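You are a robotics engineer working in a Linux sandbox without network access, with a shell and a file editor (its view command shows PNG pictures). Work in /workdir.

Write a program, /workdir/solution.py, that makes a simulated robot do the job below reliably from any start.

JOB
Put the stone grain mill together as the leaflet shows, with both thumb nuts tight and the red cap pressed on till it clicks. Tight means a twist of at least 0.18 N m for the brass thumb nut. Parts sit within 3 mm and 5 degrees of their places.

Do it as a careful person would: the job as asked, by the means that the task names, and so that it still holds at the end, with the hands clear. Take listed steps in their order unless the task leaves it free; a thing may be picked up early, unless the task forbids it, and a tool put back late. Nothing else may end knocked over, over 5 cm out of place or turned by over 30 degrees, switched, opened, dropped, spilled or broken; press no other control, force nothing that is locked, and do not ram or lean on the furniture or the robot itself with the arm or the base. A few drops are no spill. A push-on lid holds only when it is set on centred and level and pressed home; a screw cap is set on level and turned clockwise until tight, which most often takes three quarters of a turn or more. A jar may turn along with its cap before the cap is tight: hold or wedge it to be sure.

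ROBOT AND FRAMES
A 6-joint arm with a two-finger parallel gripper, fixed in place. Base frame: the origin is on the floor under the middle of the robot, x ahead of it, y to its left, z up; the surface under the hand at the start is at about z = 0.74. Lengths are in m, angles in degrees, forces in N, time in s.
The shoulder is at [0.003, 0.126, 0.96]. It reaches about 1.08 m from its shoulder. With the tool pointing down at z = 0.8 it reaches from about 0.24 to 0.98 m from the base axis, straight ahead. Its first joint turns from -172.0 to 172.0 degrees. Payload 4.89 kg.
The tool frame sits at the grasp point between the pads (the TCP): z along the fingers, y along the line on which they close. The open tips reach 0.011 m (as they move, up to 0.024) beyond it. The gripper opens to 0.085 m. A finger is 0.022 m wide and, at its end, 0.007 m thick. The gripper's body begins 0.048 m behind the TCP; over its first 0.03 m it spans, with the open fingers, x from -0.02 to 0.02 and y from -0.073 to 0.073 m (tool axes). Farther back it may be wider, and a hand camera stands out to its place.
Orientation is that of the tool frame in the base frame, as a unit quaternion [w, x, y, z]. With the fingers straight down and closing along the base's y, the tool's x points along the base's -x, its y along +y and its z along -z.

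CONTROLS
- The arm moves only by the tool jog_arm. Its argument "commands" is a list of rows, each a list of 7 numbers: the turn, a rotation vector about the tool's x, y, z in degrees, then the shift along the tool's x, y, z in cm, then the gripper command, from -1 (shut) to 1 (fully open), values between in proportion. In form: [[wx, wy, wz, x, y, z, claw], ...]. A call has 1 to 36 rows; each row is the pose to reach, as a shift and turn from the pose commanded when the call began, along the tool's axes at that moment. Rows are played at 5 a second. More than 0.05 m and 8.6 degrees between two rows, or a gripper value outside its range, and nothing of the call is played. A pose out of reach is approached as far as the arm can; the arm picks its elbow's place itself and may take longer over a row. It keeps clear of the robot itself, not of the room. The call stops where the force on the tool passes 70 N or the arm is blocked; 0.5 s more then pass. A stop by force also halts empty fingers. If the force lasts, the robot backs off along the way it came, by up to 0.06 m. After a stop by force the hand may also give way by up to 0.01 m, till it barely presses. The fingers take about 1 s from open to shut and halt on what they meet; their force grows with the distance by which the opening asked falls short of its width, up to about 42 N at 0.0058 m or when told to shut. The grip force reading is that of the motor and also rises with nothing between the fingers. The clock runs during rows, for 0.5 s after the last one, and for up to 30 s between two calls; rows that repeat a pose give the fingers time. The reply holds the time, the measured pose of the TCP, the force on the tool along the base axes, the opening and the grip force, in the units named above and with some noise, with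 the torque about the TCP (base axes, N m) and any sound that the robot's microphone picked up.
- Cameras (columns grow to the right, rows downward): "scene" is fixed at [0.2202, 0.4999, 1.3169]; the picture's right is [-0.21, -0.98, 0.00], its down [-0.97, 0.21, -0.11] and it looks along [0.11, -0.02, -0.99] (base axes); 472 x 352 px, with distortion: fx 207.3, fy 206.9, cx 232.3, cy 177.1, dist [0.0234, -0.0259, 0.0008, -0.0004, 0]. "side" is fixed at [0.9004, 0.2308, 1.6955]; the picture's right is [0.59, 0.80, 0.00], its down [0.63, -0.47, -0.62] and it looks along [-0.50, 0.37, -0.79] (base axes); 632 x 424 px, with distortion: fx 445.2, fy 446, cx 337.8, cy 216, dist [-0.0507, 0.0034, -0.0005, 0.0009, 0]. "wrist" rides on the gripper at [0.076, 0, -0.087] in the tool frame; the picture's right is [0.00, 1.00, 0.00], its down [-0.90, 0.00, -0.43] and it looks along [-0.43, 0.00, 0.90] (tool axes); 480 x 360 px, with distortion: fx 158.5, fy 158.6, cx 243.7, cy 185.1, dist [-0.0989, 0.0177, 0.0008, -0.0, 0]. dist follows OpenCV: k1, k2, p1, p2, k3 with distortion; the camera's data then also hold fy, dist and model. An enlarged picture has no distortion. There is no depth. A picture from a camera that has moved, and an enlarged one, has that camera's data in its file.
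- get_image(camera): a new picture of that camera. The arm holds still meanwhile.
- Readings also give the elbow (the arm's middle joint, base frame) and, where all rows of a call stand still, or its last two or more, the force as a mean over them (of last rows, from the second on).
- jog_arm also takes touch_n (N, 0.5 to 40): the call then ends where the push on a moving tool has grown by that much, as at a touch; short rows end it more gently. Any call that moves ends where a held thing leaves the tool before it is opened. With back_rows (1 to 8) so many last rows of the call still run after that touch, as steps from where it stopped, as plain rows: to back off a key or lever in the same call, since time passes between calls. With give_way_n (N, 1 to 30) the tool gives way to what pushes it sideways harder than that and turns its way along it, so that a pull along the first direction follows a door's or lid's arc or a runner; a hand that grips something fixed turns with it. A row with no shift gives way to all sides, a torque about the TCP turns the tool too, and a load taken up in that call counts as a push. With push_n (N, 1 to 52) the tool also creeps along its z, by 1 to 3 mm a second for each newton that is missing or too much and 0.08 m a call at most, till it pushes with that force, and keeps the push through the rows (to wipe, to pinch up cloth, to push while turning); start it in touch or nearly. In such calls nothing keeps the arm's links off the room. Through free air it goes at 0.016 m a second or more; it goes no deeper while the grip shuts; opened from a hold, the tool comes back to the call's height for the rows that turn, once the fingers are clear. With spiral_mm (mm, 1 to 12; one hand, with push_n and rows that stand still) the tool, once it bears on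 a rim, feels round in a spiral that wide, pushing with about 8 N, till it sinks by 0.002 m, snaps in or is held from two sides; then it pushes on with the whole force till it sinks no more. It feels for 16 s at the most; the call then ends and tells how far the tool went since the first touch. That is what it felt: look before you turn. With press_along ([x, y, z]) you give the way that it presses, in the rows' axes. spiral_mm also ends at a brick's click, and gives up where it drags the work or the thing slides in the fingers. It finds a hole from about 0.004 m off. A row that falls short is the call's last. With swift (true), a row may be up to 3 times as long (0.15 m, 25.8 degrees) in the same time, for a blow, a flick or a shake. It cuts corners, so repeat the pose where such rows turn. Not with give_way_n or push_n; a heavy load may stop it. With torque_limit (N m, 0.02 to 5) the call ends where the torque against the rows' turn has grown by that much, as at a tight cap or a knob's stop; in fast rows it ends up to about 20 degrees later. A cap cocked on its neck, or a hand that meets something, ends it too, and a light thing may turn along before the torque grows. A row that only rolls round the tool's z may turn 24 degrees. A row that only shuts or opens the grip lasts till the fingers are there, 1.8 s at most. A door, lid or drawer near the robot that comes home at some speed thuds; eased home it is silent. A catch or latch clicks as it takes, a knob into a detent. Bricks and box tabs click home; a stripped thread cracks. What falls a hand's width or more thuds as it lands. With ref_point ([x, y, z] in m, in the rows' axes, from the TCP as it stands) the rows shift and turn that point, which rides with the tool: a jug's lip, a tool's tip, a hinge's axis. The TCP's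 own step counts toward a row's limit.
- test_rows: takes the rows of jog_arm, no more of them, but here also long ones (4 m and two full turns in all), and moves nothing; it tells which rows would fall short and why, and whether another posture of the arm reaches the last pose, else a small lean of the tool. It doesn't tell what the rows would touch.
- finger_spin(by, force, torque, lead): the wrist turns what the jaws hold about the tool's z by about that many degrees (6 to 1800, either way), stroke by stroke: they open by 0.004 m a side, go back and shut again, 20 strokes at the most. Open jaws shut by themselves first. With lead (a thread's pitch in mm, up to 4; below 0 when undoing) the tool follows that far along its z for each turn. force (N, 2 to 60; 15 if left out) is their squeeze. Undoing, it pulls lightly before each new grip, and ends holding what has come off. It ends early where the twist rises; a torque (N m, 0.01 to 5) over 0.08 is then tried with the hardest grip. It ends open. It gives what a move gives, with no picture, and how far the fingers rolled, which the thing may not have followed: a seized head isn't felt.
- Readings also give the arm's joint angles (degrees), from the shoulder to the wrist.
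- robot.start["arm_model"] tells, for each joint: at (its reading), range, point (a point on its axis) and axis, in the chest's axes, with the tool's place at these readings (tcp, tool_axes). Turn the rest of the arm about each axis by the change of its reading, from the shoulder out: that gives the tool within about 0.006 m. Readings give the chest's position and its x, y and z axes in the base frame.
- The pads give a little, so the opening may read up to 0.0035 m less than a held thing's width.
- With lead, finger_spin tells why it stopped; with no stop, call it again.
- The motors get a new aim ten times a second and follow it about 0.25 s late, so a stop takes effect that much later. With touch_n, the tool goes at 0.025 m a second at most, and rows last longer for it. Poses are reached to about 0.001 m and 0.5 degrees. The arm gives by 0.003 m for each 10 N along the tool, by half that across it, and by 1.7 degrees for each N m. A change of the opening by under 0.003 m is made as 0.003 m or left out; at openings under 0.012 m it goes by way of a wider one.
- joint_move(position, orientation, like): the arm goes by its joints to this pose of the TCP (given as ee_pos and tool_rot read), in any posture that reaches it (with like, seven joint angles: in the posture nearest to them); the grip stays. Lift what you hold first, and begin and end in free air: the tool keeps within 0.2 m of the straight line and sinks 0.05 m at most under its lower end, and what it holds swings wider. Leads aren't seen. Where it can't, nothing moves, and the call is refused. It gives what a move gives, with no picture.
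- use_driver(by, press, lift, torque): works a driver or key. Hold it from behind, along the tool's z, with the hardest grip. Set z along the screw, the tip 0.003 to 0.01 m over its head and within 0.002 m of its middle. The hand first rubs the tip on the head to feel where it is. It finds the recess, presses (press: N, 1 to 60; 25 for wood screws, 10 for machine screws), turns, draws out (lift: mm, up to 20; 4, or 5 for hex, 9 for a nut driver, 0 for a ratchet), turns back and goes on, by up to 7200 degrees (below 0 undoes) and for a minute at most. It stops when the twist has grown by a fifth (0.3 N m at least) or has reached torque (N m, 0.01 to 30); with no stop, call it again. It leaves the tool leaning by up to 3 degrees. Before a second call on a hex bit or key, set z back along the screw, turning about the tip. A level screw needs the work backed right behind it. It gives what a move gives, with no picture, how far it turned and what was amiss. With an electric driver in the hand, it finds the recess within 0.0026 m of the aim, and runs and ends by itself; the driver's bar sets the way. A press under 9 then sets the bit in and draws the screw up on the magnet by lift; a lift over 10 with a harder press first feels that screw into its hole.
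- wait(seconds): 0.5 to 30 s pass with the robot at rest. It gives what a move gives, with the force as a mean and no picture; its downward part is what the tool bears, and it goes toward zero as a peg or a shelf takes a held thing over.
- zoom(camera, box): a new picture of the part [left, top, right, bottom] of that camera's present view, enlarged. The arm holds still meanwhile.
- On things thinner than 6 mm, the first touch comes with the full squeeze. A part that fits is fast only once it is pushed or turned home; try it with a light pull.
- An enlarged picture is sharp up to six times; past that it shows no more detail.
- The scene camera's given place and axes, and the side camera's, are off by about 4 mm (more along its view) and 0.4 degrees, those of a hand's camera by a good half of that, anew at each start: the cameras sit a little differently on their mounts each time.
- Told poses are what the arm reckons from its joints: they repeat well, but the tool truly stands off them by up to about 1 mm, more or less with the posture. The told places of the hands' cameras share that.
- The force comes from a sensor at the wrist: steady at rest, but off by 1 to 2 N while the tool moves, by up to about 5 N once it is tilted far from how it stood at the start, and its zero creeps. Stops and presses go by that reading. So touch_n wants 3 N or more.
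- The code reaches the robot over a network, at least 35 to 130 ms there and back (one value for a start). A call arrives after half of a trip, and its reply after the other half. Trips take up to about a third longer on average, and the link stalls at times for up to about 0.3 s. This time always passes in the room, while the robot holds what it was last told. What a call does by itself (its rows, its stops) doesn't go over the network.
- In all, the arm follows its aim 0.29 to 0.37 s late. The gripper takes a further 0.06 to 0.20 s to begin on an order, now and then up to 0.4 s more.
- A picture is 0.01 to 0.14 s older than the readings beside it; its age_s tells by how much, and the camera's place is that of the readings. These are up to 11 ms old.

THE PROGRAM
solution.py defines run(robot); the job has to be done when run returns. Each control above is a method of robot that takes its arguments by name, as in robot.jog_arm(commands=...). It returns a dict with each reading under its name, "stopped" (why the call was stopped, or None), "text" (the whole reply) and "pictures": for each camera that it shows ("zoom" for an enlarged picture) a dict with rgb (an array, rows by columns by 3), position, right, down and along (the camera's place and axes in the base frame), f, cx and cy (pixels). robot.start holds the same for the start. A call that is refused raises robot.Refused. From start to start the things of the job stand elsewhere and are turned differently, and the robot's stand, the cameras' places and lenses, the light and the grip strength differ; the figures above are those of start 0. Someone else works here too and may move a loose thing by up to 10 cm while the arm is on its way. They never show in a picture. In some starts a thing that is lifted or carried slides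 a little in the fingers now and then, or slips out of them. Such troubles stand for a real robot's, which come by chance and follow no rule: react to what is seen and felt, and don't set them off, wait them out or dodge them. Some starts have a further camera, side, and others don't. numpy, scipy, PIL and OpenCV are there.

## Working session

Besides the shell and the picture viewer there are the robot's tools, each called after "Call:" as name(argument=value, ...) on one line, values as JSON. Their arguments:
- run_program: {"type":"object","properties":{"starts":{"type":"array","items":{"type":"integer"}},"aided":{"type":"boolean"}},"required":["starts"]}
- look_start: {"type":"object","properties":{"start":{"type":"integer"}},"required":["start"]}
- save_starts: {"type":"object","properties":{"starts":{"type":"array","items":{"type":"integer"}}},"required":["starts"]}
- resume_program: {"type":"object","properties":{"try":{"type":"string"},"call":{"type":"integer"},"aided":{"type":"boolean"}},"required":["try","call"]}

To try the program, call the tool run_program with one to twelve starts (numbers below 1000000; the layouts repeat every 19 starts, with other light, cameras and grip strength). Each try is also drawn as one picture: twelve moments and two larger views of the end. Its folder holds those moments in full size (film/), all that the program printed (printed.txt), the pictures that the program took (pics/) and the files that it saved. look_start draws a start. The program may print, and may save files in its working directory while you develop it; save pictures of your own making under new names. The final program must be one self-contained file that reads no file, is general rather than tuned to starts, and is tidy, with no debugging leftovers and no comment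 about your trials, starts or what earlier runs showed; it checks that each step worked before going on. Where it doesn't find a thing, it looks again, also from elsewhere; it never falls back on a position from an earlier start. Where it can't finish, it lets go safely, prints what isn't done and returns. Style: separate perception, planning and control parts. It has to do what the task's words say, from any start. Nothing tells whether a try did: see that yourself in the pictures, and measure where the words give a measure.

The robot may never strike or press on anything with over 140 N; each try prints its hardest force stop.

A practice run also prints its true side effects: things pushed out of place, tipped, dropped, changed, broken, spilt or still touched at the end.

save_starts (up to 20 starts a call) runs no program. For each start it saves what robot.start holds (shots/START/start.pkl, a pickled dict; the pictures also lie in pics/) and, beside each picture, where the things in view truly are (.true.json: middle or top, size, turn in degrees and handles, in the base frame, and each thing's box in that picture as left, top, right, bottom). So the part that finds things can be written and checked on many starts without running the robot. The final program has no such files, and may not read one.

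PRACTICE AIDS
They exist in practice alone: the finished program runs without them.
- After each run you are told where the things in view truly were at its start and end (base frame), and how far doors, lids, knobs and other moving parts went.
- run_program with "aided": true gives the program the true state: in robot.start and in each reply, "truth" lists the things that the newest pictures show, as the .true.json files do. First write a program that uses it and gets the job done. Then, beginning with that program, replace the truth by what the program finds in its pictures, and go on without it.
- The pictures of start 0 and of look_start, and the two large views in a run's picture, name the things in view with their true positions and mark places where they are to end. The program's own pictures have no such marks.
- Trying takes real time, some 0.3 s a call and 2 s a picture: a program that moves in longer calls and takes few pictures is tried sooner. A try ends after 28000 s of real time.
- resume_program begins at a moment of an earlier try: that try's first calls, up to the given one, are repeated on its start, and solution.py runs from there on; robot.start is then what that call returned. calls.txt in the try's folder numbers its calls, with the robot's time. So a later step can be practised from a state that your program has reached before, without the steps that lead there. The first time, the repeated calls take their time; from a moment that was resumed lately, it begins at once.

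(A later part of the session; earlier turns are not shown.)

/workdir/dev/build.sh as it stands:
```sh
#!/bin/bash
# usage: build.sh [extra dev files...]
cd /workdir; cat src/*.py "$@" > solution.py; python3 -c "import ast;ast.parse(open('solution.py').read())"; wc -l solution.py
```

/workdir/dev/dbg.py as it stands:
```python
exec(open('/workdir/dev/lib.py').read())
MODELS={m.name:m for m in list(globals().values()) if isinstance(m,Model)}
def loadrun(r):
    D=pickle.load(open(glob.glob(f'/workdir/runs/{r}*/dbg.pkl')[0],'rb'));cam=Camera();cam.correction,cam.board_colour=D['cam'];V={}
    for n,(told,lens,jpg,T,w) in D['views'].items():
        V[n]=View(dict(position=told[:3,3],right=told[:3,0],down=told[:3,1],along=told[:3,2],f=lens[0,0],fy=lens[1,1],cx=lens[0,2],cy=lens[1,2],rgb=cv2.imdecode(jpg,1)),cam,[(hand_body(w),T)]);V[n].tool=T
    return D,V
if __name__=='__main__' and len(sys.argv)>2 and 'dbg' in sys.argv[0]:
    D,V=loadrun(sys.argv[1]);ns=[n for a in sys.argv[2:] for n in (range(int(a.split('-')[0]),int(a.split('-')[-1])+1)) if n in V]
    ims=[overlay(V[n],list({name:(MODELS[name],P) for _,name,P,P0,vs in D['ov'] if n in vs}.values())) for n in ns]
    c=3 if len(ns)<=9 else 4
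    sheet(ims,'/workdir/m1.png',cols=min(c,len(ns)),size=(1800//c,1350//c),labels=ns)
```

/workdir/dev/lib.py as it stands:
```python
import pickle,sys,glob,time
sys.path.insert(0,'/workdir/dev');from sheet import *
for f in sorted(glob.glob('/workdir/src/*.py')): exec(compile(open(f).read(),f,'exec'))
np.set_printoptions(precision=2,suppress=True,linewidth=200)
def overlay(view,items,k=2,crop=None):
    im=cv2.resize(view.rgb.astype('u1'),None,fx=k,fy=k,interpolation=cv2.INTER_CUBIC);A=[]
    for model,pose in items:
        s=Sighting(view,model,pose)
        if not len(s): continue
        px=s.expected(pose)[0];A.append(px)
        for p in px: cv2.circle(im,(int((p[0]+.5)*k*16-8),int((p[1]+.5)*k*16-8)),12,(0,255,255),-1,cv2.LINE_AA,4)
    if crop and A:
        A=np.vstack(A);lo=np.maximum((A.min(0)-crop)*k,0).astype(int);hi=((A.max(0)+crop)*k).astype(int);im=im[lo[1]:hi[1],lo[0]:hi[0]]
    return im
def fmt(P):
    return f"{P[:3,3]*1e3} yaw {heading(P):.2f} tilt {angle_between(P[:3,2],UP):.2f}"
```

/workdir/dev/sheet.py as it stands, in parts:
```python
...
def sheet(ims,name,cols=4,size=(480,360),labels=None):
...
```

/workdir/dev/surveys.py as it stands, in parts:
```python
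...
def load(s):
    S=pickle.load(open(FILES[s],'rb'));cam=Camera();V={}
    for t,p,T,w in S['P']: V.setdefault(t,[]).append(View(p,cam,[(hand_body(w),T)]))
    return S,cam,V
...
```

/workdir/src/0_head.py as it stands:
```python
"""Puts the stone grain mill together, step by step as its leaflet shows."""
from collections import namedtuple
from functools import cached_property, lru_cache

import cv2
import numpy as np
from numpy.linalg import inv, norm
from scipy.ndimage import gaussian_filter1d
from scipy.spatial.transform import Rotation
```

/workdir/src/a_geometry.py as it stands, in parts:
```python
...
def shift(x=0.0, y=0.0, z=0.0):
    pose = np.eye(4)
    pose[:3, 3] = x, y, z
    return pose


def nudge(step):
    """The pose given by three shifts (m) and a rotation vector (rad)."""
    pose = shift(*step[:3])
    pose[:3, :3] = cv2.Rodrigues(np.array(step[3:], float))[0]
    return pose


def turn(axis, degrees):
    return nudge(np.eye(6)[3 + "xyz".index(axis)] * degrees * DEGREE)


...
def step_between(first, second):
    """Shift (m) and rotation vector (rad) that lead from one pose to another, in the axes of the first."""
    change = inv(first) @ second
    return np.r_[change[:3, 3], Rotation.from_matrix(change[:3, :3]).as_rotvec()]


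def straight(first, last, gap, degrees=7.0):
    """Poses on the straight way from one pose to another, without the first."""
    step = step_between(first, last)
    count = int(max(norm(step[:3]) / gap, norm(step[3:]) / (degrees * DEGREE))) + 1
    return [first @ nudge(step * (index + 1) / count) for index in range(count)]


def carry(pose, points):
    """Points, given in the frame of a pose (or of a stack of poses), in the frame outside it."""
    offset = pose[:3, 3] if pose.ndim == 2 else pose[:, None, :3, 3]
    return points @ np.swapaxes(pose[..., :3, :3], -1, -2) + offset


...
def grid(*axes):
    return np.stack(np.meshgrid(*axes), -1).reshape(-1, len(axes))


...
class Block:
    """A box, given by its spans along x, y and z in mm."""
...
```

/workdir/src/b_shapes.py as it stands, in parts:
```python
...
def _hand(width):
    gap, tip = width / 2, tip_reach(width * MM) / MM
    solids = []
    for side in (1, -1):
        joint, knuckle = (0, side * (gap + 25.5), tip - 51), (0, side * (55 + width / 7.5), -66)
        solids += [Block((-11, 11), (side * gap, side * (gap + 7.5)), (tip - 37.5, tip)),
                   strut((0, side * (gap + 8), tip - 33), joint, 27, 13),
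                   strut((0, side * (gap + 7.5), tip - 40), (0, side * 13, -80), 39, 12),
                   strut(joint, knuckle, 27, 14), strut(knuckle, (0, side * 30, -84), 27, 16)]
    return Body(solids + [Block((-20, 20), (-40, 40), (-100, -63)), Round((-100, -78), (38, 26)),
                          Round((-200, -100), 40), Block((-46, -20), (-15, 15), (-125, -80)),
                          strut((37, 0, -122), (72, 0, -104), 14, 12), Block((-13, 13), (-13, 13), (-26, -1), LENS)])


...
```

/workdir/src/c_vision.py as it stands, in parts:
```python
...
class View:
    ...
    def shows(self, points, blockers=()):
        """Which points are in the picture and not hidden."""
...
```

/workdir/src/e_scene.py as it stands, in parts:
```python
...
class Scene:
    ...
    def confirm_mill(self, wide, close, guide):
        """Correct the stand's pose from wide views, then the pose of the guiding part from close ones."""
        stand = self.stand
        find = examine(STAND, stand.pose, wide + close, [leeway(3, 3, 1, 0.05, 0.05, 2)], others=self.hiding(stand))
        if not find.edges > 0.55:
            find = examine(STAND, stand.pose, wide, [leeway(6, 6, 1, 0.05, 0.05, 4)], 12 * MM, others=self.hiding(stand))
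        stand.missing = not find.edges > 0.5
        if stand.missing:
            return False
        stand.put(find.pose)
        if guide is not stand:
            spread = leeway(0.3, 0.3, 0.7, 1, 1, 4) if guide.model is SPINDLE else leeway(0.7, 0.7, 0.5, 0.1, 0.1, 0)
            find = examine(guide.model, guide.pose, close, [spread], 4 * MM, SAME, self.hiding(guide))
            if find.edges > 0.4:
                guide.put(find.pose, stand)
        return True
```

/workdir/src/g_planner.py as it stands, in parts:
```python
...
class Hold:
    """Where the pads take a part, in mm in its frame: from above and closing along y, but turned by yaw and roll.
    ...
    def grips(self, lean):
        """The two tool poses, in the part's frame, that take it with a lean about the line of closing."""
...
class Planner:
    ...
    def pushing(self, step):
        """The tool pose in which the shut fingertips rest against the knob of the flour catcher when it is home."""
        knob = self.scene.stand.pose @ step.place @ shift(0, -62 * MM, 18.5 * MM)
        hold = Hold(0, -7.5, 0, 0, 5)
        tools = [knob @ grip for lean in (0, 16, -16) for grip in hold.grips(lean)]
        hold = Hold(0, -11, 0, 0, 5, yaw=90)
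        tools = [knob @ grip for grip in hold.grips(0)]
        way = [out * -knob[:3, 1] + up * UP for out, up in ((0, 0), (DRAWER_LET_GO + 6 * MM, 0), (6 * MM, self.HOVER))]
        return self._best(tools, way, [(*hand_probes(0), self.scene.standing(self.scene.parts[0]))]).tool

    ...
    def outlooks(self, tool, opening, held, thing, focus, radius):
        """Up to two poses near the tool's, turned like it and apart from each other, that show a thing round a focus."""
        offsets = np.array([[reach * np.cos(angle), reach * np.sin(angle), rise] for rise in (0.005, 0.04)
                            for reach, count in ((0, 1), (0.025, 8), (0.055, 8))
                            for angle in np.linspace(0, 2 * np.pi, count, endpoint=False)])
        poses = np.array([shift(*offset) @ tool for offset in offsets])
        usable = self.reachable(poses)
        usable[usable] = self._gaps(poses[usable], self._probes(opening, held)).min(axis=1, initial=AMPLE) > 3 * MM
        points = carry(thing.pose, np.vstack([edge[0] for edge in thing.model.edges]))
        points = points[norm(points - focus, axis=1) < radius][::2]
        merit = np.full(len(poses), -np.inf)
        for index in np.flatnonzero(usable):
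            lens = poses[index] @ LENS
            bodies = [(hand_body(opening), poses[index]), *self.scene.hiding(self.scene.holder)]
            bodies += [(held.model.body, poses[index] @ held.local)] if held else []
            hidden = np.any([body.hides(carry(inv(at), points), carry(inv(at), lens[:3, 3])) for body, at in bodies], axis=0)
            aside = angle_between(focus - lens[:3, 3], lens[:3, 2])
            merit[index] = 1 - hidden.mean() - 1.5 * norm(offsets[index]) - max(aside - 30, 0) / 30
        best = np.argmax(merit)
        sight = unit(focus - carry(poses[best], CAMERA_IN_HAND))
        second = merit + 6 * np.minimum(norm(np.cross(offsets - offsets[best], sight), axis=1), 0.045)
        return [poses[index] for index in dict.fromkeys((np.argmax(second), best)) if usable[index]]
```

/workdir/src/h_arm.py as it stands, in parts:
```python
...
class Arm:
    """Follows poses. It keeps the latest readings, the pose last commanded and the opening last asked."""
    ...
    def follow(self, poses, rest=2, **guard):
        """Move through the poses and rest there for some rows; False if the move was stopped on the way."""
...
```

```bash
cd /workdir && ls; ls runs; ls runs/013_start3 runs/013_start3/pics; cat runs/013_start3/printed.txt | head -60; python3 dev/dbg.py 013 33-60
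```

```text
all_truth.txt
dev
m1.png
m2.png
m3.png
pics
runs
shots
solution.py
src
start0
002_start0
003_start0
004_start0
005_start0
005_start1
005_start13
005_start2
005_start4
005_start6
006_start13
006_start2
006_start4
006_start6
007_start4
008_start0
009_start7
010_start10
010_start11
010_start7
011_start19
011_start20
011_start21
011_start22
011_start23
011_start24
011_start25
011_start27
012_start28
012_start31
012_start32
012_start33
012_start34
012_start35
012_start36
012_start37
013_start3
runs/013_start3:
calls.txt
dbg.pkl
film
film.png
pics
printed.txt
solution.py

runs/013_start3/pics:
000_scene.json
000_scene.png
000_side.json
000_side.png
000_wrist.json
000_wrist.png
004_zoom.json
004_zoom.png
006_zoom.json
006_zoom.png
009_zoom.json
009_zoom.png
013_zoom.json
013_zoom.png
015_zoom.json
015_zoom.png
018_zoom.json
018_zoom.png
021_zoom.json
021_zoom.png
023_zoom.json
023_zoom.png
026_zoom.json
026_zoom.png
029_zoom.json
029_zoom.png
032_zoom.json
032_zoom.png
034_zoom.json
034_zoom.png
037_zoom.json
037_zoom.png
040_zoom.json
040_zoom.png
042_zoom.json
042_zoom.png
045_zoom.json
045_zoom.png
047_zoom.json
047_zoom.png
048_zoom.json
048_zoom.png
057_zoom.json
057_zoom.png
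058_zoom.json
058_zoom.png
060_zoom.json
060_zoom.png
survey [] #0 t=0
  cam [ 1.48  0.32  5.26 -0.25  0.29 -0.24] stand [311.16 709.54 751.9 ] yaw -10.1 tilt 0.1 missing []
find_missing [] #32 t=73
  cam [ 1.48  0.32  5.26 -0.25  0.29 -0.24] stand [311.16 709.54 751.9 ] yaw -10.1 tilt 0.1 missing []
do ['flour catcher'] #32 t=73
pick ['flour catcher'] #32 t=73
    see flour catcher #37 e0.64 p0.58 s0.83 d[-0.37 -0.28 -0.4  -0.13 -0.35 -0.03]
    #40 jog_arm {'touch_n': 4} stop=None F=[-0.2   0.25  0.1 ] T=[-0.03 -0.04  0.01] w=80.4 
  held flour catcher w 68.0 lean -8 F [-0.43 -0.22 -0.82]
    see stand #47 e0.41 p0.48 s0.40 d[-0.53  0.34  0.68  0.04  0.02  0.18]
    see stand #47 e0.25 p0.36 s0.39 d[-0.12  1.35  0.33  0.01  0.   -0.76]
!!! SETBACK the mill isn't where it was #47
Traceback (most recent call last):
  File "solution.py", line 1757, in g
    try: r=f(self,*a,**k)
           ~^^^^^^^^^^^^^
  File "solution.py", line 1711, in do
    {DRAWER: self.fit_drawer, NUT: self.fit_nut, CAP: self.fit_cap}.get(step.model, self.fit_part)(step)
    ~~~~~~~~~~~~~~~~~~~~~~~~~~~~~~~~~~~~~~~~~~~~~~~~~~~~~~~~~~~~~~~~~~~~~~~~~~~~~~~~~~~~~~~~~~~~~~^^^^^^
  File "solution.py", line 1656, in fit_drawer
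    seat = self.line_up(step)
  File "solution.py", line 1623, in line_up
    raise Setback("the mill isn't where it was")
<run_path>.Setback: the mill isn't where it was
END real 68 s, sim 118 s, calls 47
```

View /workdir/m1.png

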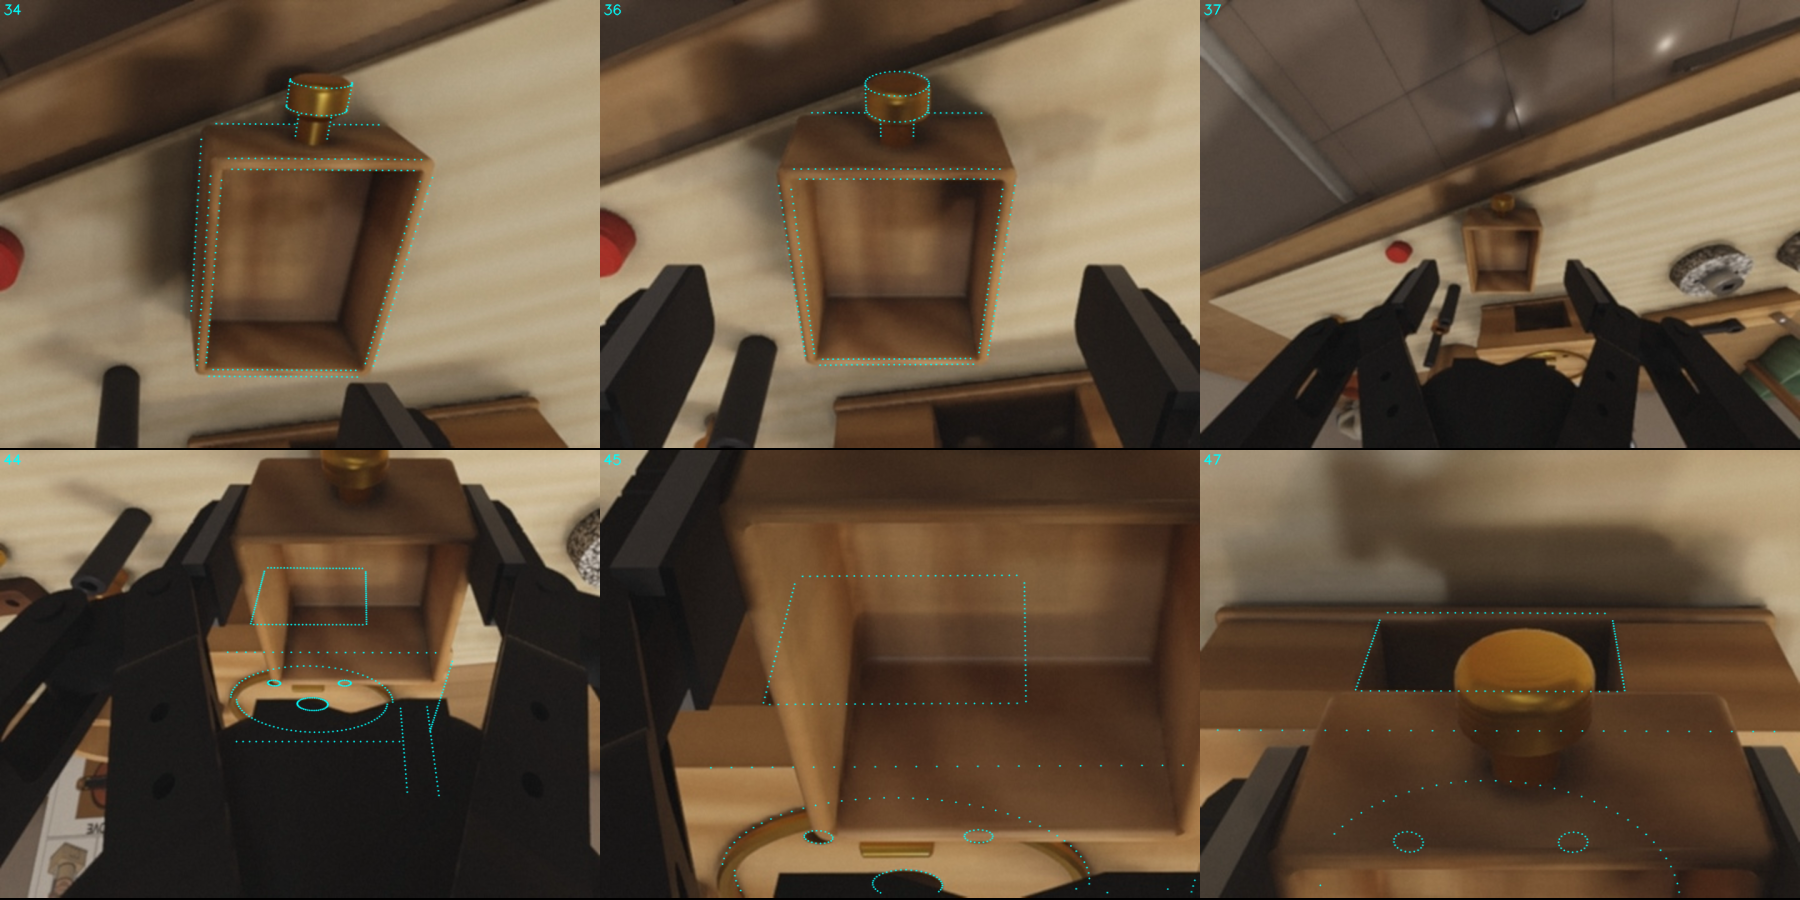

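```bash
cd /workdir && cat > dev/t_hand2.py <<'E'
exec(open('/workdir/dev/dbg.py').read().split("if __name__")[0])
D,V=loadrun(sys.argv[1])
ims=[]
for n in map(int,sys.argv[2:]):
    v=V[n];H,Wd=v.rgb.shape[:2]
    px=grid(np.arange(0,Wd,2.),np.arange(0,H,2.));rays=np.c_[px,np.ones(len(px))]@inv(v.lens).T
    m=v.shows(carry(v.pose,0.25*rays)).reshape(H//2,Wd//2).astype('u1')
    im=cv2.resize((255*(v.rgb/255)**0.6).astype('u1'),None,fx=2,fy=2)
    m=cv2.resize(m,None,fx=4,fy=4,interpolation=cv2.INTER_NEAREST)
    im[cv2.morphologyEx(m,cv2.MORPH_GRADIENT,np.ones((2,2),'u1'))>0]=(0,255,255)
    ims.append(im);print(n,v.lens[0,0],v.blockers[0][0].high)
sheet(ims,'/workdir/m1.png',cols=2,size=(900,675))
E
python3 dev/t_hand2.py 013 37 44
```

```text
37 136.9 [0.1  0.07 0.01]
44 283.4 [0.1  0.07 0.02]
```

View /workdir/m1.png

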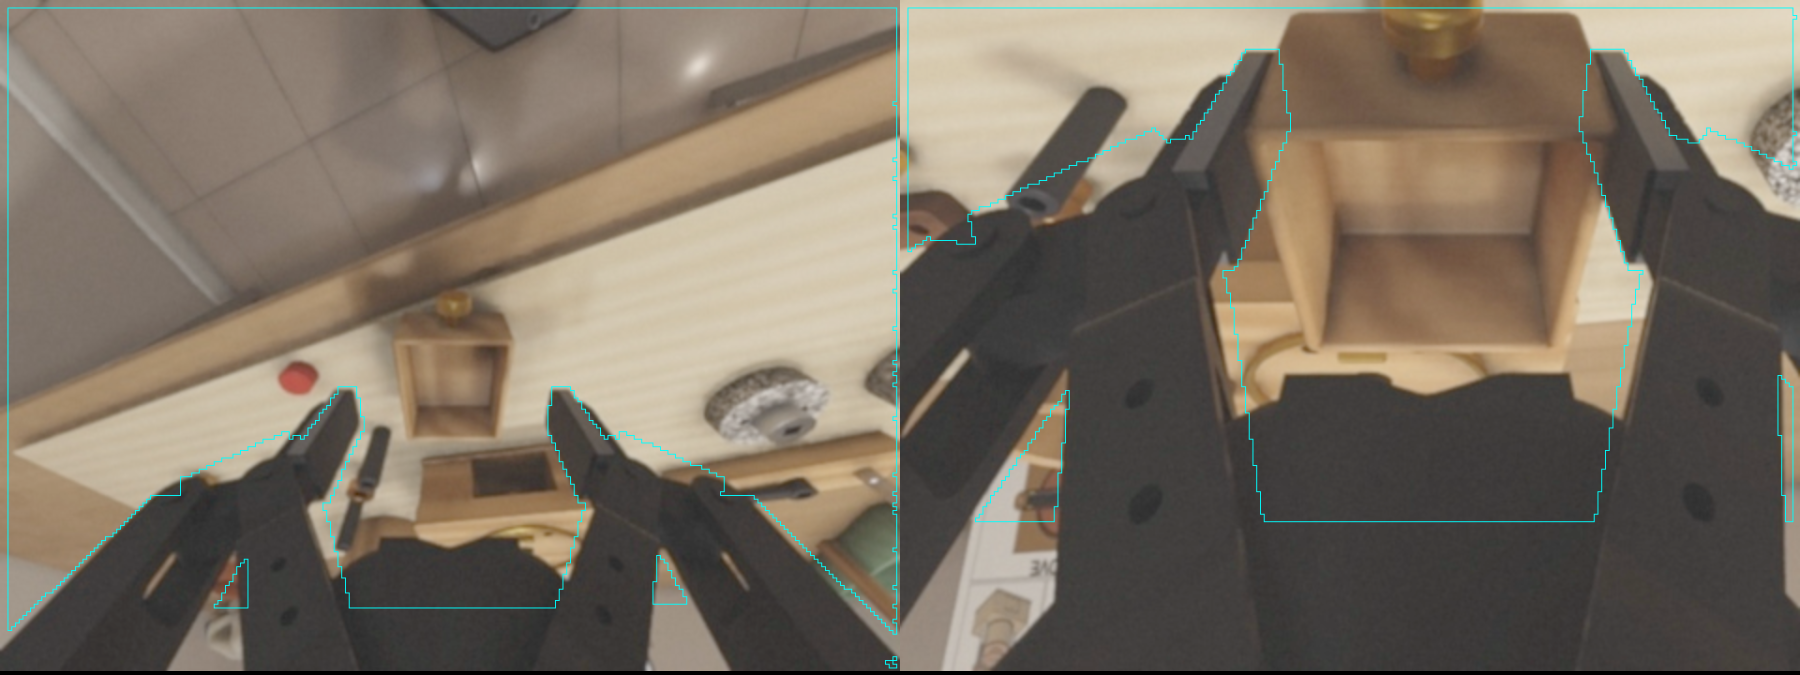

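```bash
cd /workdir && python3 - <<'E'
import re
def sub(f,a,b):
    s=open(f).read(); assert s.count(a)==1,(f,a,s.count(a)); open(f,'w').write(s.replace(a,b))
sub('src/b_shapes.py',"Block((-20, 20), (-40, 40), (-100, -63))","Block((-20, 20), (-40, 40), (-100, -55))")
sub('src/g_planner.py',"""for rise in (0.005, 0.04)
                            for reach, count in ((0, 1), (0.025, 8), (0.055, 8))""","""for rise in (0.005, 0.04, 0.08)
                            for reach, count in ((0, 1), (0.025, 8), (0.055, 8), (0.095, 8))""")
sub('src/g_planner.py',"""        hold = Hold(0, -7.5, 0, 0, 5)
        tools = [knob @ grip for lean in (0, 16, -16) for grip in hold.grips(lean)]
        hold = Hold(0, -11, 0, 0, 5, yaw=90)
        tools = [knob @ grip for grip in hold.grips(0)]
""","""        tools = [knob @ grip for grip in Hold(0, -11, 0, 0, 5, yaw=90).grips(0)]
""")
sub('src/e_scene.py',"if not find.edges > 0.55:","if not find.edges > 0.45:")
sub('src/e_scene.py',"stand.missing = not find.edges > 0.5","stand.missing = not find.edges > 0.4")
E
cat > dev/ed.py <<'E'
def sub(f,a,b):
    f='/workdir/'+f; s=open(f).read(); assert s.count(a)==1,(f,a[:60],s.count(a)); open(f,'w').write(s.replace(a,b))
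E
dev/build.sh dev/log.py
```

```text
1790 solution.py
```

Call:
run_program(starts=[3,7], aided=true)

```text
start 3: the program ran to its end; ended at 132 s after 54 calls; force stops 0; side effects: gm drawer is still touched; picture: runs/014_start3/film.png
truly, at the start (base frame, m): beech mill stand middle [0.311, 0.711, 0.851], turned -10.0 degrees; bronze bush middle [0.445, 0.63, 0.765], turned -144.0 degrees; flat-sided bed stone middle [-0.025, 0.655, 0.762], turned 0.0 degrees; steel spindle middle [-0.008, 0.77, 0.84], turned 0.0 degrees; white spacer ring middle [-0.029, 0.551, 0.756], turned -55.0 degrees; round runner stone middle [0.09, 0.655, 0.768], turned 0.0 degrees; beech casing middle [0.495, 0.768, 0.781], turned -9.0 degrees; copper hopper middle [0.665, 0.745, 0.778], turned 0.0 degrees; dark bridge bar middle [0.59, 0.635, 0.758], turned 0.0 degrees; black crank middle [0.094, 0.77, 0.789], turned 0.0 degrees; flour catcher middle [0.308, 0.522, 0.77], turned -21.0 degrees; black sleeve middle [0.399, 0.58, 0.777], turned -177.0 degrees; black sleeve middle [0.485, 0.675, 0.777], turned -89.0 degrees; brass thumb nut middle [0.611, 0.581, 0.759], turned 21.0 degrees; brass thumb nut middle [0.514, 0.589, 0.759], turned -146.0 degrees; red spindle cap middle [0.421, 0.498, 0.759], turned -34.0 degrees
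truly, at the end (base frame, m): beech mill stand middle [0.312, 0.713, 0.851], turned -10.0 degrees; bronze bush middle [0.445, 0.63, 0.765], turned -144.0 degrees; flat-sided bed stone middle [-0.025, 0.655, 0.762], turned 0.0 degrees; steel spindle middle [-0.008, 0.77, 0.84], turned 0.0 degrees; white spacer ring middle [-0.029, 0.551, 0.756], turned -55.0 degrees; round runner stone middle [0.09, 0.655, 0.768], turned 0.0 degrees; beech casing middle [0.495, 0.768, 0.781], turned -9.0 degrees; copper hopper middle [0.665, 0.745, 0.778], turned 0.0 degrees; dark bridge bar middle [0.59, 0.635, 0.758], turned 0.0 degrees; black crank middle [0.094, 0.77, 0.789], turned 0.0 degrees; flour catcher middle [0.289, 0.59, 0.778], turned -10.0 degrees; black sleeve middle [0.399, 0.58, 0.777], turned -177.0 degrees; black sleeve middle [0.485, 0.675, 0.777], turned -89.0 degrees; brass thumb nut middle [0.611, 0.581, 0.759], turned 21.0 degrees; brass thumb nut middle [0.514, 0.589, 0.759], turned -146.0 degrees; red spindle cap middle [0.421, 0.498, 0.759], turned -34.0 degrees
survey [] #0 t=0
  cam [ 1.57  0.45  5.15 -0.23  0.25 -0.17] stand [311.13 709.54 752.08] yaw -10.3 tilt 0.1 missing []
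find_missing [] #32 t=73
  cam [ 1.57  0.45  5.15 -0.23  0.25 -0.17] stand [311.13 709.54 752.08] yaw -10.3 tilt 0.1 missing []
do ['flour catcher'] #32 t=73
pick ['flour catcher'] #32 t=73
    see flour catcher #37 e0.64 p0.58 s0.82 d[-0.24 -0.18 -0.42  0.03 -0.32 -0.09]
    #40 jog_arm {'touch_n': 4} stop=None F=[-0.38  0.1  -0.17] T=[-0.02 -0.08  0.  ] w=80.4 
  held flour catcher w 68.0 lean -8 F [-0.46  0.01 -1.19]
    see stand #47 e0.69 p0.74 s0.41 d[-0.01  0.4   0.73  0.04 -0.03  0.05]
    see flour catcher #48 e0.56 p0.66 s0.77 d[-0.01  0.11 -0.21  0.18 -0.04  0.04]
  align err [-0.67 -0.65 -0.55] [-0.38 -0.31 -0.4 ]
    #54 jog_arm {'touch_n': 4} stop=stopped in row 3: the force on the tool changed by as much as was asked; the commanded pose now lies on the row's line, as far along as the tool got F=[-0.5  0.2 -1. ] T=[-0.06 -0.08 -0.01] w=68.0 
!!! SETBACK the flour catcher doesn't go in #54
Traceback (most recent call last):
  File "solution.py", line 1716, in run
    assembler.do(step)
    ~~~~~~~~~~~~^^^^^^
  File "solution.py", line 1754, in g
    try: r=f(self,*a,**k)
           ~^^^^^^^^^^^^^
  File "solution.py", line 1708, in do
    {DRAWER: self.fit_drawer, NUT: self.fit_nut, CAP: self.fit_cap}.get(step.model, self.fit_part)(step)
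    ~~~~~~~~~~~~~~~~~~~~~~~~~~~~~~~~~~~~~~~~~~~~~~~~~~~~~~~~~~~~~~~~~~~~~~~~~~~~~~~~~~~~~~~~~~~~~~^^^^^^
  File "solution.py", line 1659, in fit_drawer
    raise Setback("the flour catcher doesn't go in")
<run_path>.Setback: the flour catcher doesn't go in
END real 75 s, sim 132 s, calls 54

start 7: the program ran to its end; ended at 128 s after 55 calls; force stops 0; side effects: gm drawer is still touched; picture: runs/014_start7/film.png
truly, at the start (base frame, m): beech mill stand middle [0.282, 0.584, 0.851], turned -172.0 degrees; bronze bush middle [0.266, 0.353, 0.765], turned 30.0 degrees; flat-sided bed stone middle [0.058, 0.327, 0.762], turned -163.0 degrees; steel spindle middle [-0.008, 0.57, 0.84], turned 0.0 degrees; white spacer ring middle [-0.025, 0.351, 0.756], turned 173.0 degrees; round runner stone middle [0.09, 0.455, 0.768], turned 0.0 degrees; beech casing middle [0.488, 0.55, 0.781], turned -179.0 degrees; copper hopper middle [0.614, 0.57, 0.778], turned -178.0 degrees; dark bridge bar middle [0.642, 0.368, 0.758], turned 80.0 degrees; black crank middle [0.094, 0.57, 0.789], turned 0.0 degrees; flour catcher middle [0.185, 0.345, 0.77], turned 0.0 degrees; black sleeve middle [0.573, 0.304, 0.777], turned 178.0 degrees; black sleeve middle [0.312, 0.401, 0.777], turned -127.0 degrees; brass thumb nut middle [0.361, 0.317, 0.759], turned -92.0 degrees; brass thumb nut middle [0.712, 0.427, 0.759], turned -35.0 degrees; red spindle cap middle [0.456, 0.464, 0.759], turned 82.0 degrees
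truly, at the end (base frame, m): beech mill stand middle [0.282, 0.583, 0.851], turned -171.0 degrees; bronze bush middle [0.266, 0.353, 0.765], turned 30.0 degrees; flat-sided bed stone middle [0.058, 0.327, 0.762], turned -163.0 degrees; steel spindle middle [-0.008, 0.57, 0.84], turned 0.0 degrees; white spacer ring middle [-0.025, 0.351, 0.756], turned 173.0 degrees; round runner stone middle [0.09, 0.455, 0.768], turned 0.0 degrees; beech casing middle [0.488, 0.55, 0.781], turned -179.0 degrees; copper hopper middle [0.614, 0.57, 0.778], turned -178.0 degrees; dark bridge bar middle [0.642, 0.368, 0.758], turned 80.0 degrees; black crank middle [0.094, 0.57, 0.789], turned 0.0 degrees; flour catcher middle [0.264, 0.706, 0.777], turned -170.0 degrees; black sleeve middle [0.573, 0.304, 0.777], turned 178.0 degrees; black sleeve middle [0.312, 0.401, 0.777], turned -127.0 degrees; brass thumb nut middle [0.361, 0.317, 0.759], turned -92.0 degrees; brass thumb nut middle [0.712, 0.427, 0.759], turned -35.0 degrees; red spindle cap middle [0.456, 0.464, 0.759], turned 82.0 degrees
survey [] #0 t=0
  cam [ 1.93 -2.51 -3.15  0.05 -0.04  0.01] stand [283.09 583.8  752.36] yaw -171.6 tilt 0.0 missing []
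find_missing [] #31 t=65
  cam [ 1.93 -2.51 -3.15  0.05 -0.04  0.01] stand [283.09 583.8  752.36] yaw -171.6 tilt 0.0 missing []
do ['flour catcher'] #31 t=65
pick ['flour catcher'] #31 t=65
    see flour catcher #36 e0.68 p0.68 s0.85 d[-0.56 -0.25  0.04  0.37 -0.   -0.03]
    #39 jog_arm {'touch_n': 4} stop=None F=[-0.28 -0.27  0.47] T=[ 0.06 -0.02  0.01] w=80.4 
  held flour catcher w 68.0 lean 0 F [-0.12 -0.52 -0.84]
    see stand #48 e0.79 p0.82 s0.08 d[-0.77 -0.45  0.61 -0.   -0.04  1.23]
    see flour catcher #49 e0.56 p0.49 s0.61 d[0.3  0.03 0.31 1.35 0.17 0.05]
  align err [-0.49 -0.16  0.06] [-0.29 -0.22 -0.03]
    #55 jog_arm {'touch_n': 4} stop=stopped in row 3: the force on the tool changed by as much as was asked; the commanded pose now lies on the row's line, as far along as the tool got F=[ 0.   0.8 -0.1] T=[-0.09  0.01 -0.01] w=68.0 
!!! SETBACK the flour catcher doesn't go in #55
Traceback (most recent call last):
  File "solution.py", line 1716, in run
    assembler.do(step)
    ~~~~~~~~~~~~^^^^^^
  File "solution.py", line 1754, in g
    try: r=f(self,*a,**k)
           ~^^^^^^^^^^^^^
  File "solution.py", line 1708, in do
    {DRAWER: self.fit_drawer, NUT: self.fit_nut, CAP: self.fit_cap}.get(step.model, self.fit_part)(step)
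    ~~~~~~~~~~~~~~~~~~~~~~~~~~~~~~~~~~~~~~~~~~~~~~~~~~~~~~~~~~~~~~~~~~~~~~~~~~~~~~~~~~~~~~~~~~~~~~^^^^^^
  File "solution.py", line 1659, in fit_drawer
    raise Setback("the flour catcher doesn't go in")
<run_path>.Setback: the flour catcher doesn't go in
END real 80 s, sim 128 s, calls 55
```

```bash
cd /workdir && python3 dev/dbg.py 014_start3 44-48; cp m1.png m2.png; python3 dev/dbg.py 014_start7 44-49; python3 - <<'E'
import cv2,numpy as np
a=cv2.imread('/workdir/m2.png');b=cv2.imread('/workdir/m1.png');print(a.shape,b.shape)
cv2.imwrite('/workdir/m1.png',np.vstack([a,b]))
E
ls runs/014_start3/film; grep -n -A12 '"flour catcher"' shots/3/pics/*wrist*.true.json | head -5; python3 -c "
import json,glob
for f in glob.glob('/workdir/shots/3/*true.json')+glob.glob('/workdir/shots/3/*/*scene*true.json'):
    d=json.load(open(f))
    for t in (d if isinstance(d,list) else d.get('things',[])):
        if 'flour' in t['name'] or 'stand' in t['name']: print(t)
    break"
```

```text
(900, 1800, 3) (900, 1800, 3)
00_0s.png
01_7s.png
02_25s.png
03_30s.png
04_43s.png
05_50s.png
06_64s.png
07_70s.png
08_108s.png
09_115s.png
10_129s.png
11_132s.png
1:{"time_s": 0.0, "things": [{"name": "beech mill stand", "centre": [0.311, 0.711, 0.851], "size": [0.17, 0.14, 0.198], "yaw": -10.0, "tilt": 0, "foot_top_z": [0.752, 0.95], "box": [330, 72, 501, 186]}, {"name": "bronze bush", "centre": [0.445, 0.63, 0.765], "size": [0.028, 0.028, 0.026], "yaw": -144.0, "tilt": 0, "foot_top_z": [0.752, 0.778], "box": [326, 171, 338, 183]}, {"name": "flat-sided bed stone", "centre": [-0.025, 0.655, 0.762], "size": [0.072, 0.06, 0.02], "yaw": 0.0, "tilt": 0, "foot_top_z": [0.752, 0.772]}, {"name": "steel spindle", "centre": [-0.008, 0.77, 0.84], "size": [0.014, 0.014, 0.168], "yaw": 0.0, "tilt": 0, "foot_top_z":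 [0.756, 0.924]}, {"name": "white spacer ring", "centre": [-0.029, 0.551, 0.756], "size": [0.025, 0.025, 0.009], "yaw": -55.0, "tilt": 0, "foot_top_z": [0.752, 0.761]}, {"name": "round runner stone", "centre": [0.09, 0.655, 0.768], "size": [0.072, 0.072, 0.032], "yaw": 0.0, "tilt": 0, "foot_top_z": [0.752, 0.784], "box": [356, -2, 403, 34]}, {"name": "beech casing", "centre": [0.495, 0.768, 0.781], "size": [0.098, 0.098, 0.058], "yaw": -9.0, "tilt": 0, "foot_top_z": [0.752, 0.81], "box": [352, 175, 399, 216]}, {"name": "copper hopper", "centre": [0.665, 0.745, 0.778], "size": [0.1, 0.098, 0.052], "yaw": 0.0, "tilt": 0, "foot_top_z": [0.752, 0.804], "box": [334, 224, 369, 256]}, {"name": "dark bridge bar", "centre": [0.59, 0.635, 0.758], "size": [0.166, 0.028, 0.012], "yaw": 0.0, "tilt": 0, "foot_top_z": [0.752, 0.764], "box": [315, 195, 332, 221]}, {"name": "black crank", "centre": [0.094, 0.77, 0.789], "size": [0.113, 0.026, 0.07], "yaw": 0.0, "tilt": 3, "foot_top_z": [0.752, 0.826], "box": [426, -15, 490, 43]}, {"name": "flour catcher", "centre": [0.308, 0.522, 0.77], "size": [0.068, 0.106, 0.036], "yaw": -21.0, "tilt": 0, "foot_top_z": [0.752, 0.788], "box": [276, 99, 331, 145]}, {"name": "black sleeve", "centre": [0.399, 0.58, 0.777], "size": [0.018, 0.018, 0.05], "yaw": -177.0, "tilt": 0, "foot_top_z": [0.752, 0.802], "box": [311, 155, 326, 168]}, {"name": "black sleeve", "centre": [0.485, 0.675, 0.777], "size": [0.018, 0.018, 0.05], "yaw": -89.0, "tilt": 0, "foot_top_z": [0.752, 0.802], "box": [337, 185, 353, 199]}, {"name": "brass thumb nut", "centre": [0.611, 0.581, 0.759], "size": [0.028, 0.028, 0.015], "yaw": 21.0, "tilt": 0, "foot_top_z": [0.752, 0.767]}, {"name": "brass thumb nut", "centre": [0.514, 0.589, 0.759], "size": [0.028, 0.028, 0.015], "yaw": -146.0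, "tilt": 0, "foot_top_z": [0.752, 0.767], "box": [306, 194, 317, 203]}, {"name": "red spindle cap", "centre": [0.421, 0.498, 0.759], "size": [0.024, 0.024, 0.015], "yaw": -34.0, "tilt": 0, "foot_top_z": [0.752, 0.767], "box": [278, 161, 288, 172]}]}
{'name': 'beech mill stand', 'centre': [0.311, 0.711, 0.851], 'size': [0.17, 0.14, 0.198], 'yaw': -10.0, 'tilt': 0, 'foot_top_z': [0.752, 0.95], 'box': [258, 132, 331, 199]}
{'name': 'flour catcher', 'centre': [0.308, 0.522, 0.77], 'size': [0.068, 0.106, 0.036], 'yaw': -21.0, 'tilt': 0, 'foot_top_z': [0.752, 0.788], 'box': [244, 195, 278, 228]}
```

View /workdir/m1.png

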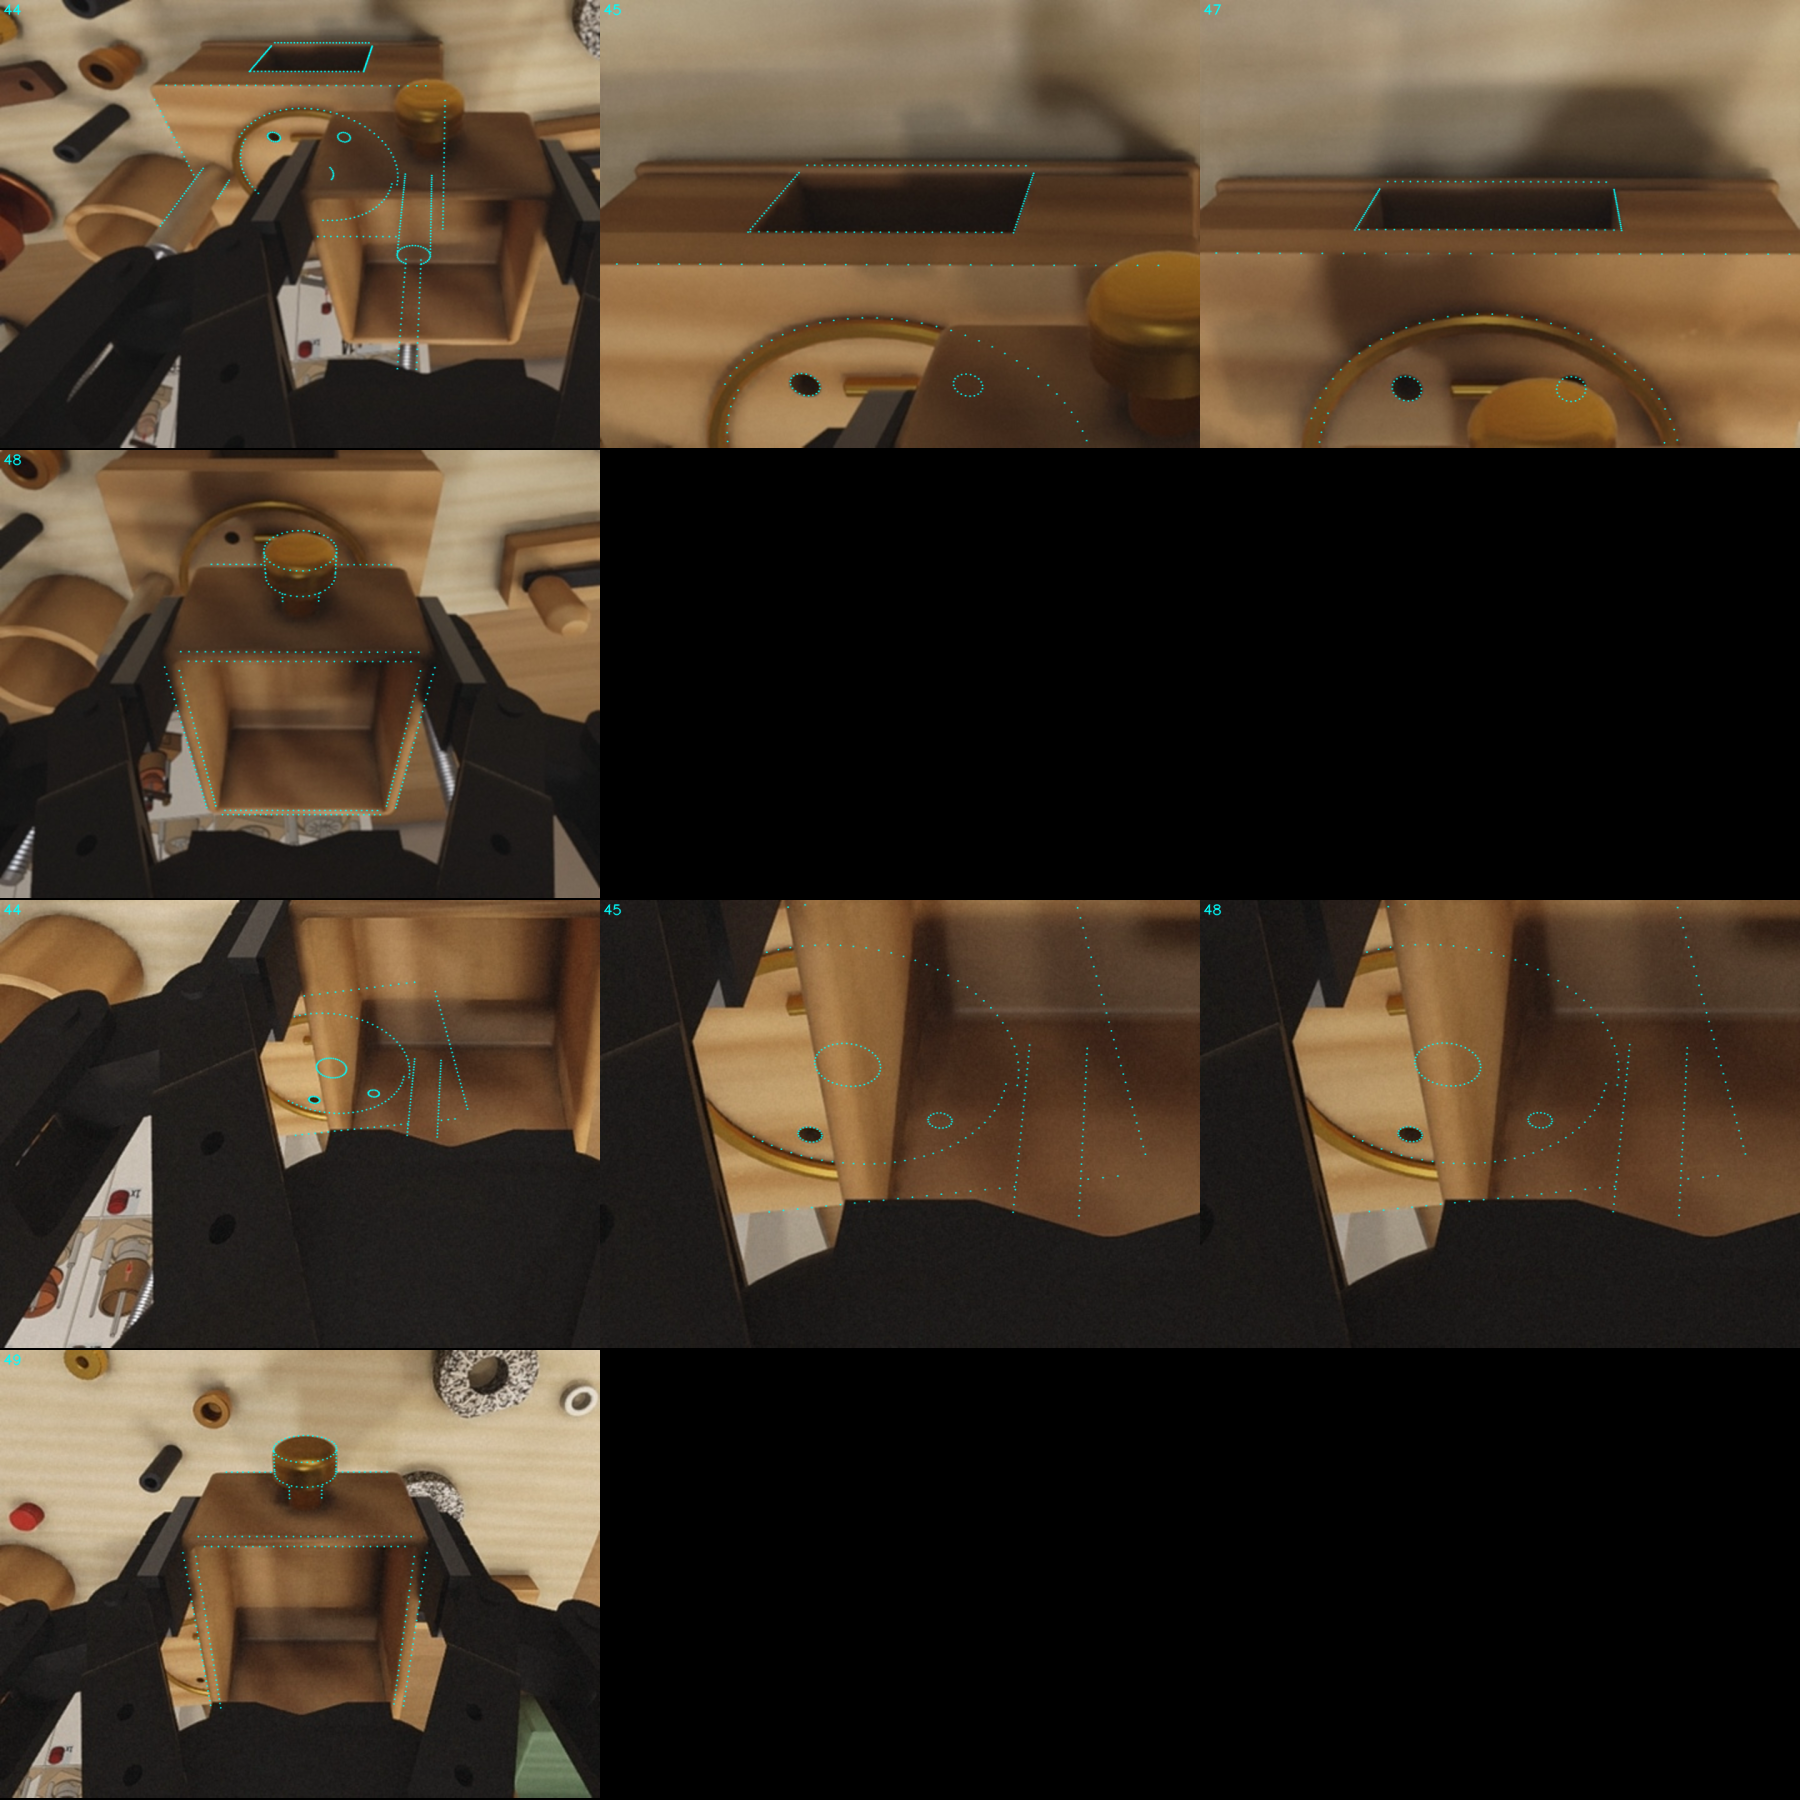

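```bash
cd /workdir && cat > dev/x6.py <<'E'

np.set_printoptions(precision=2, suppress=True, linewidth=200)
def run(robot):
    arm=Arm(robot); rng=np.random.default_rng(0)
    def err(): return step_between(arm.aim,arm.pose)*[1e3,1e3,1e3,57.3,57.3,57.3]
    H=shift(0.35,0.62,0.98)@turn('z',40)@turn('y',180)
    arm.follow(straight(arm.aim,H,0.03)); print('first',err())
    for k in range(3): arm.follow([arm.aim],rest=3); print('rest',err())
    print('hops same goal')
    for k in range(6):
        arm.follow([H@shift(*rng.normal(size=3)*0.004),H]); print(err())
    print('z hops same goal')
    for k in range(4):
        arm.follow([H@shift(z=-0.003),H]); print(err())
    print('1.5mm steps down')
    for k in range(10):
        arm.follow([arm.aim@shift(z=0.0015)]); print(err())
    print('touch_n moves 10 mm')
    for k in range(5):
        arm.follow(straight(arm.aim,arm.aim@shift(z=0.01),0.005),touch_n=4); print(err())
    print('long hop w/ rotation')
    for k in range(5):
        arm.follow(straight(arm.aim,H@nudge(rng.normal(size=6)*[.02,.02,.02,.1,.1,.1]),0.03)); arm.follow(straight(arm.aim,H,0.03)); print(err())
    print('0.3 mm steps x')
    for k in range(8):
        arm.follow([arm.aim@shift(x=0.0003)]); print(err())
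    print('0.15 deg steps z')
    for k in range(6):
        arm.follow([arm.aim@turn('z',0.15)]); print(err())
    print('push_n')
    for k in range(3):
        arm.reading=robot.jog_arm(commands=[[0,0,0,0,0,0,1]]*2,push_n=3); print(err(), arm.reading['stopped'])
E
cat src/0_head.py src/a_geometry.py src/b_shapes.py src/c_vision.py src/h_arm.py dev/x6.py > solution.py
```

```text
(no output)
```

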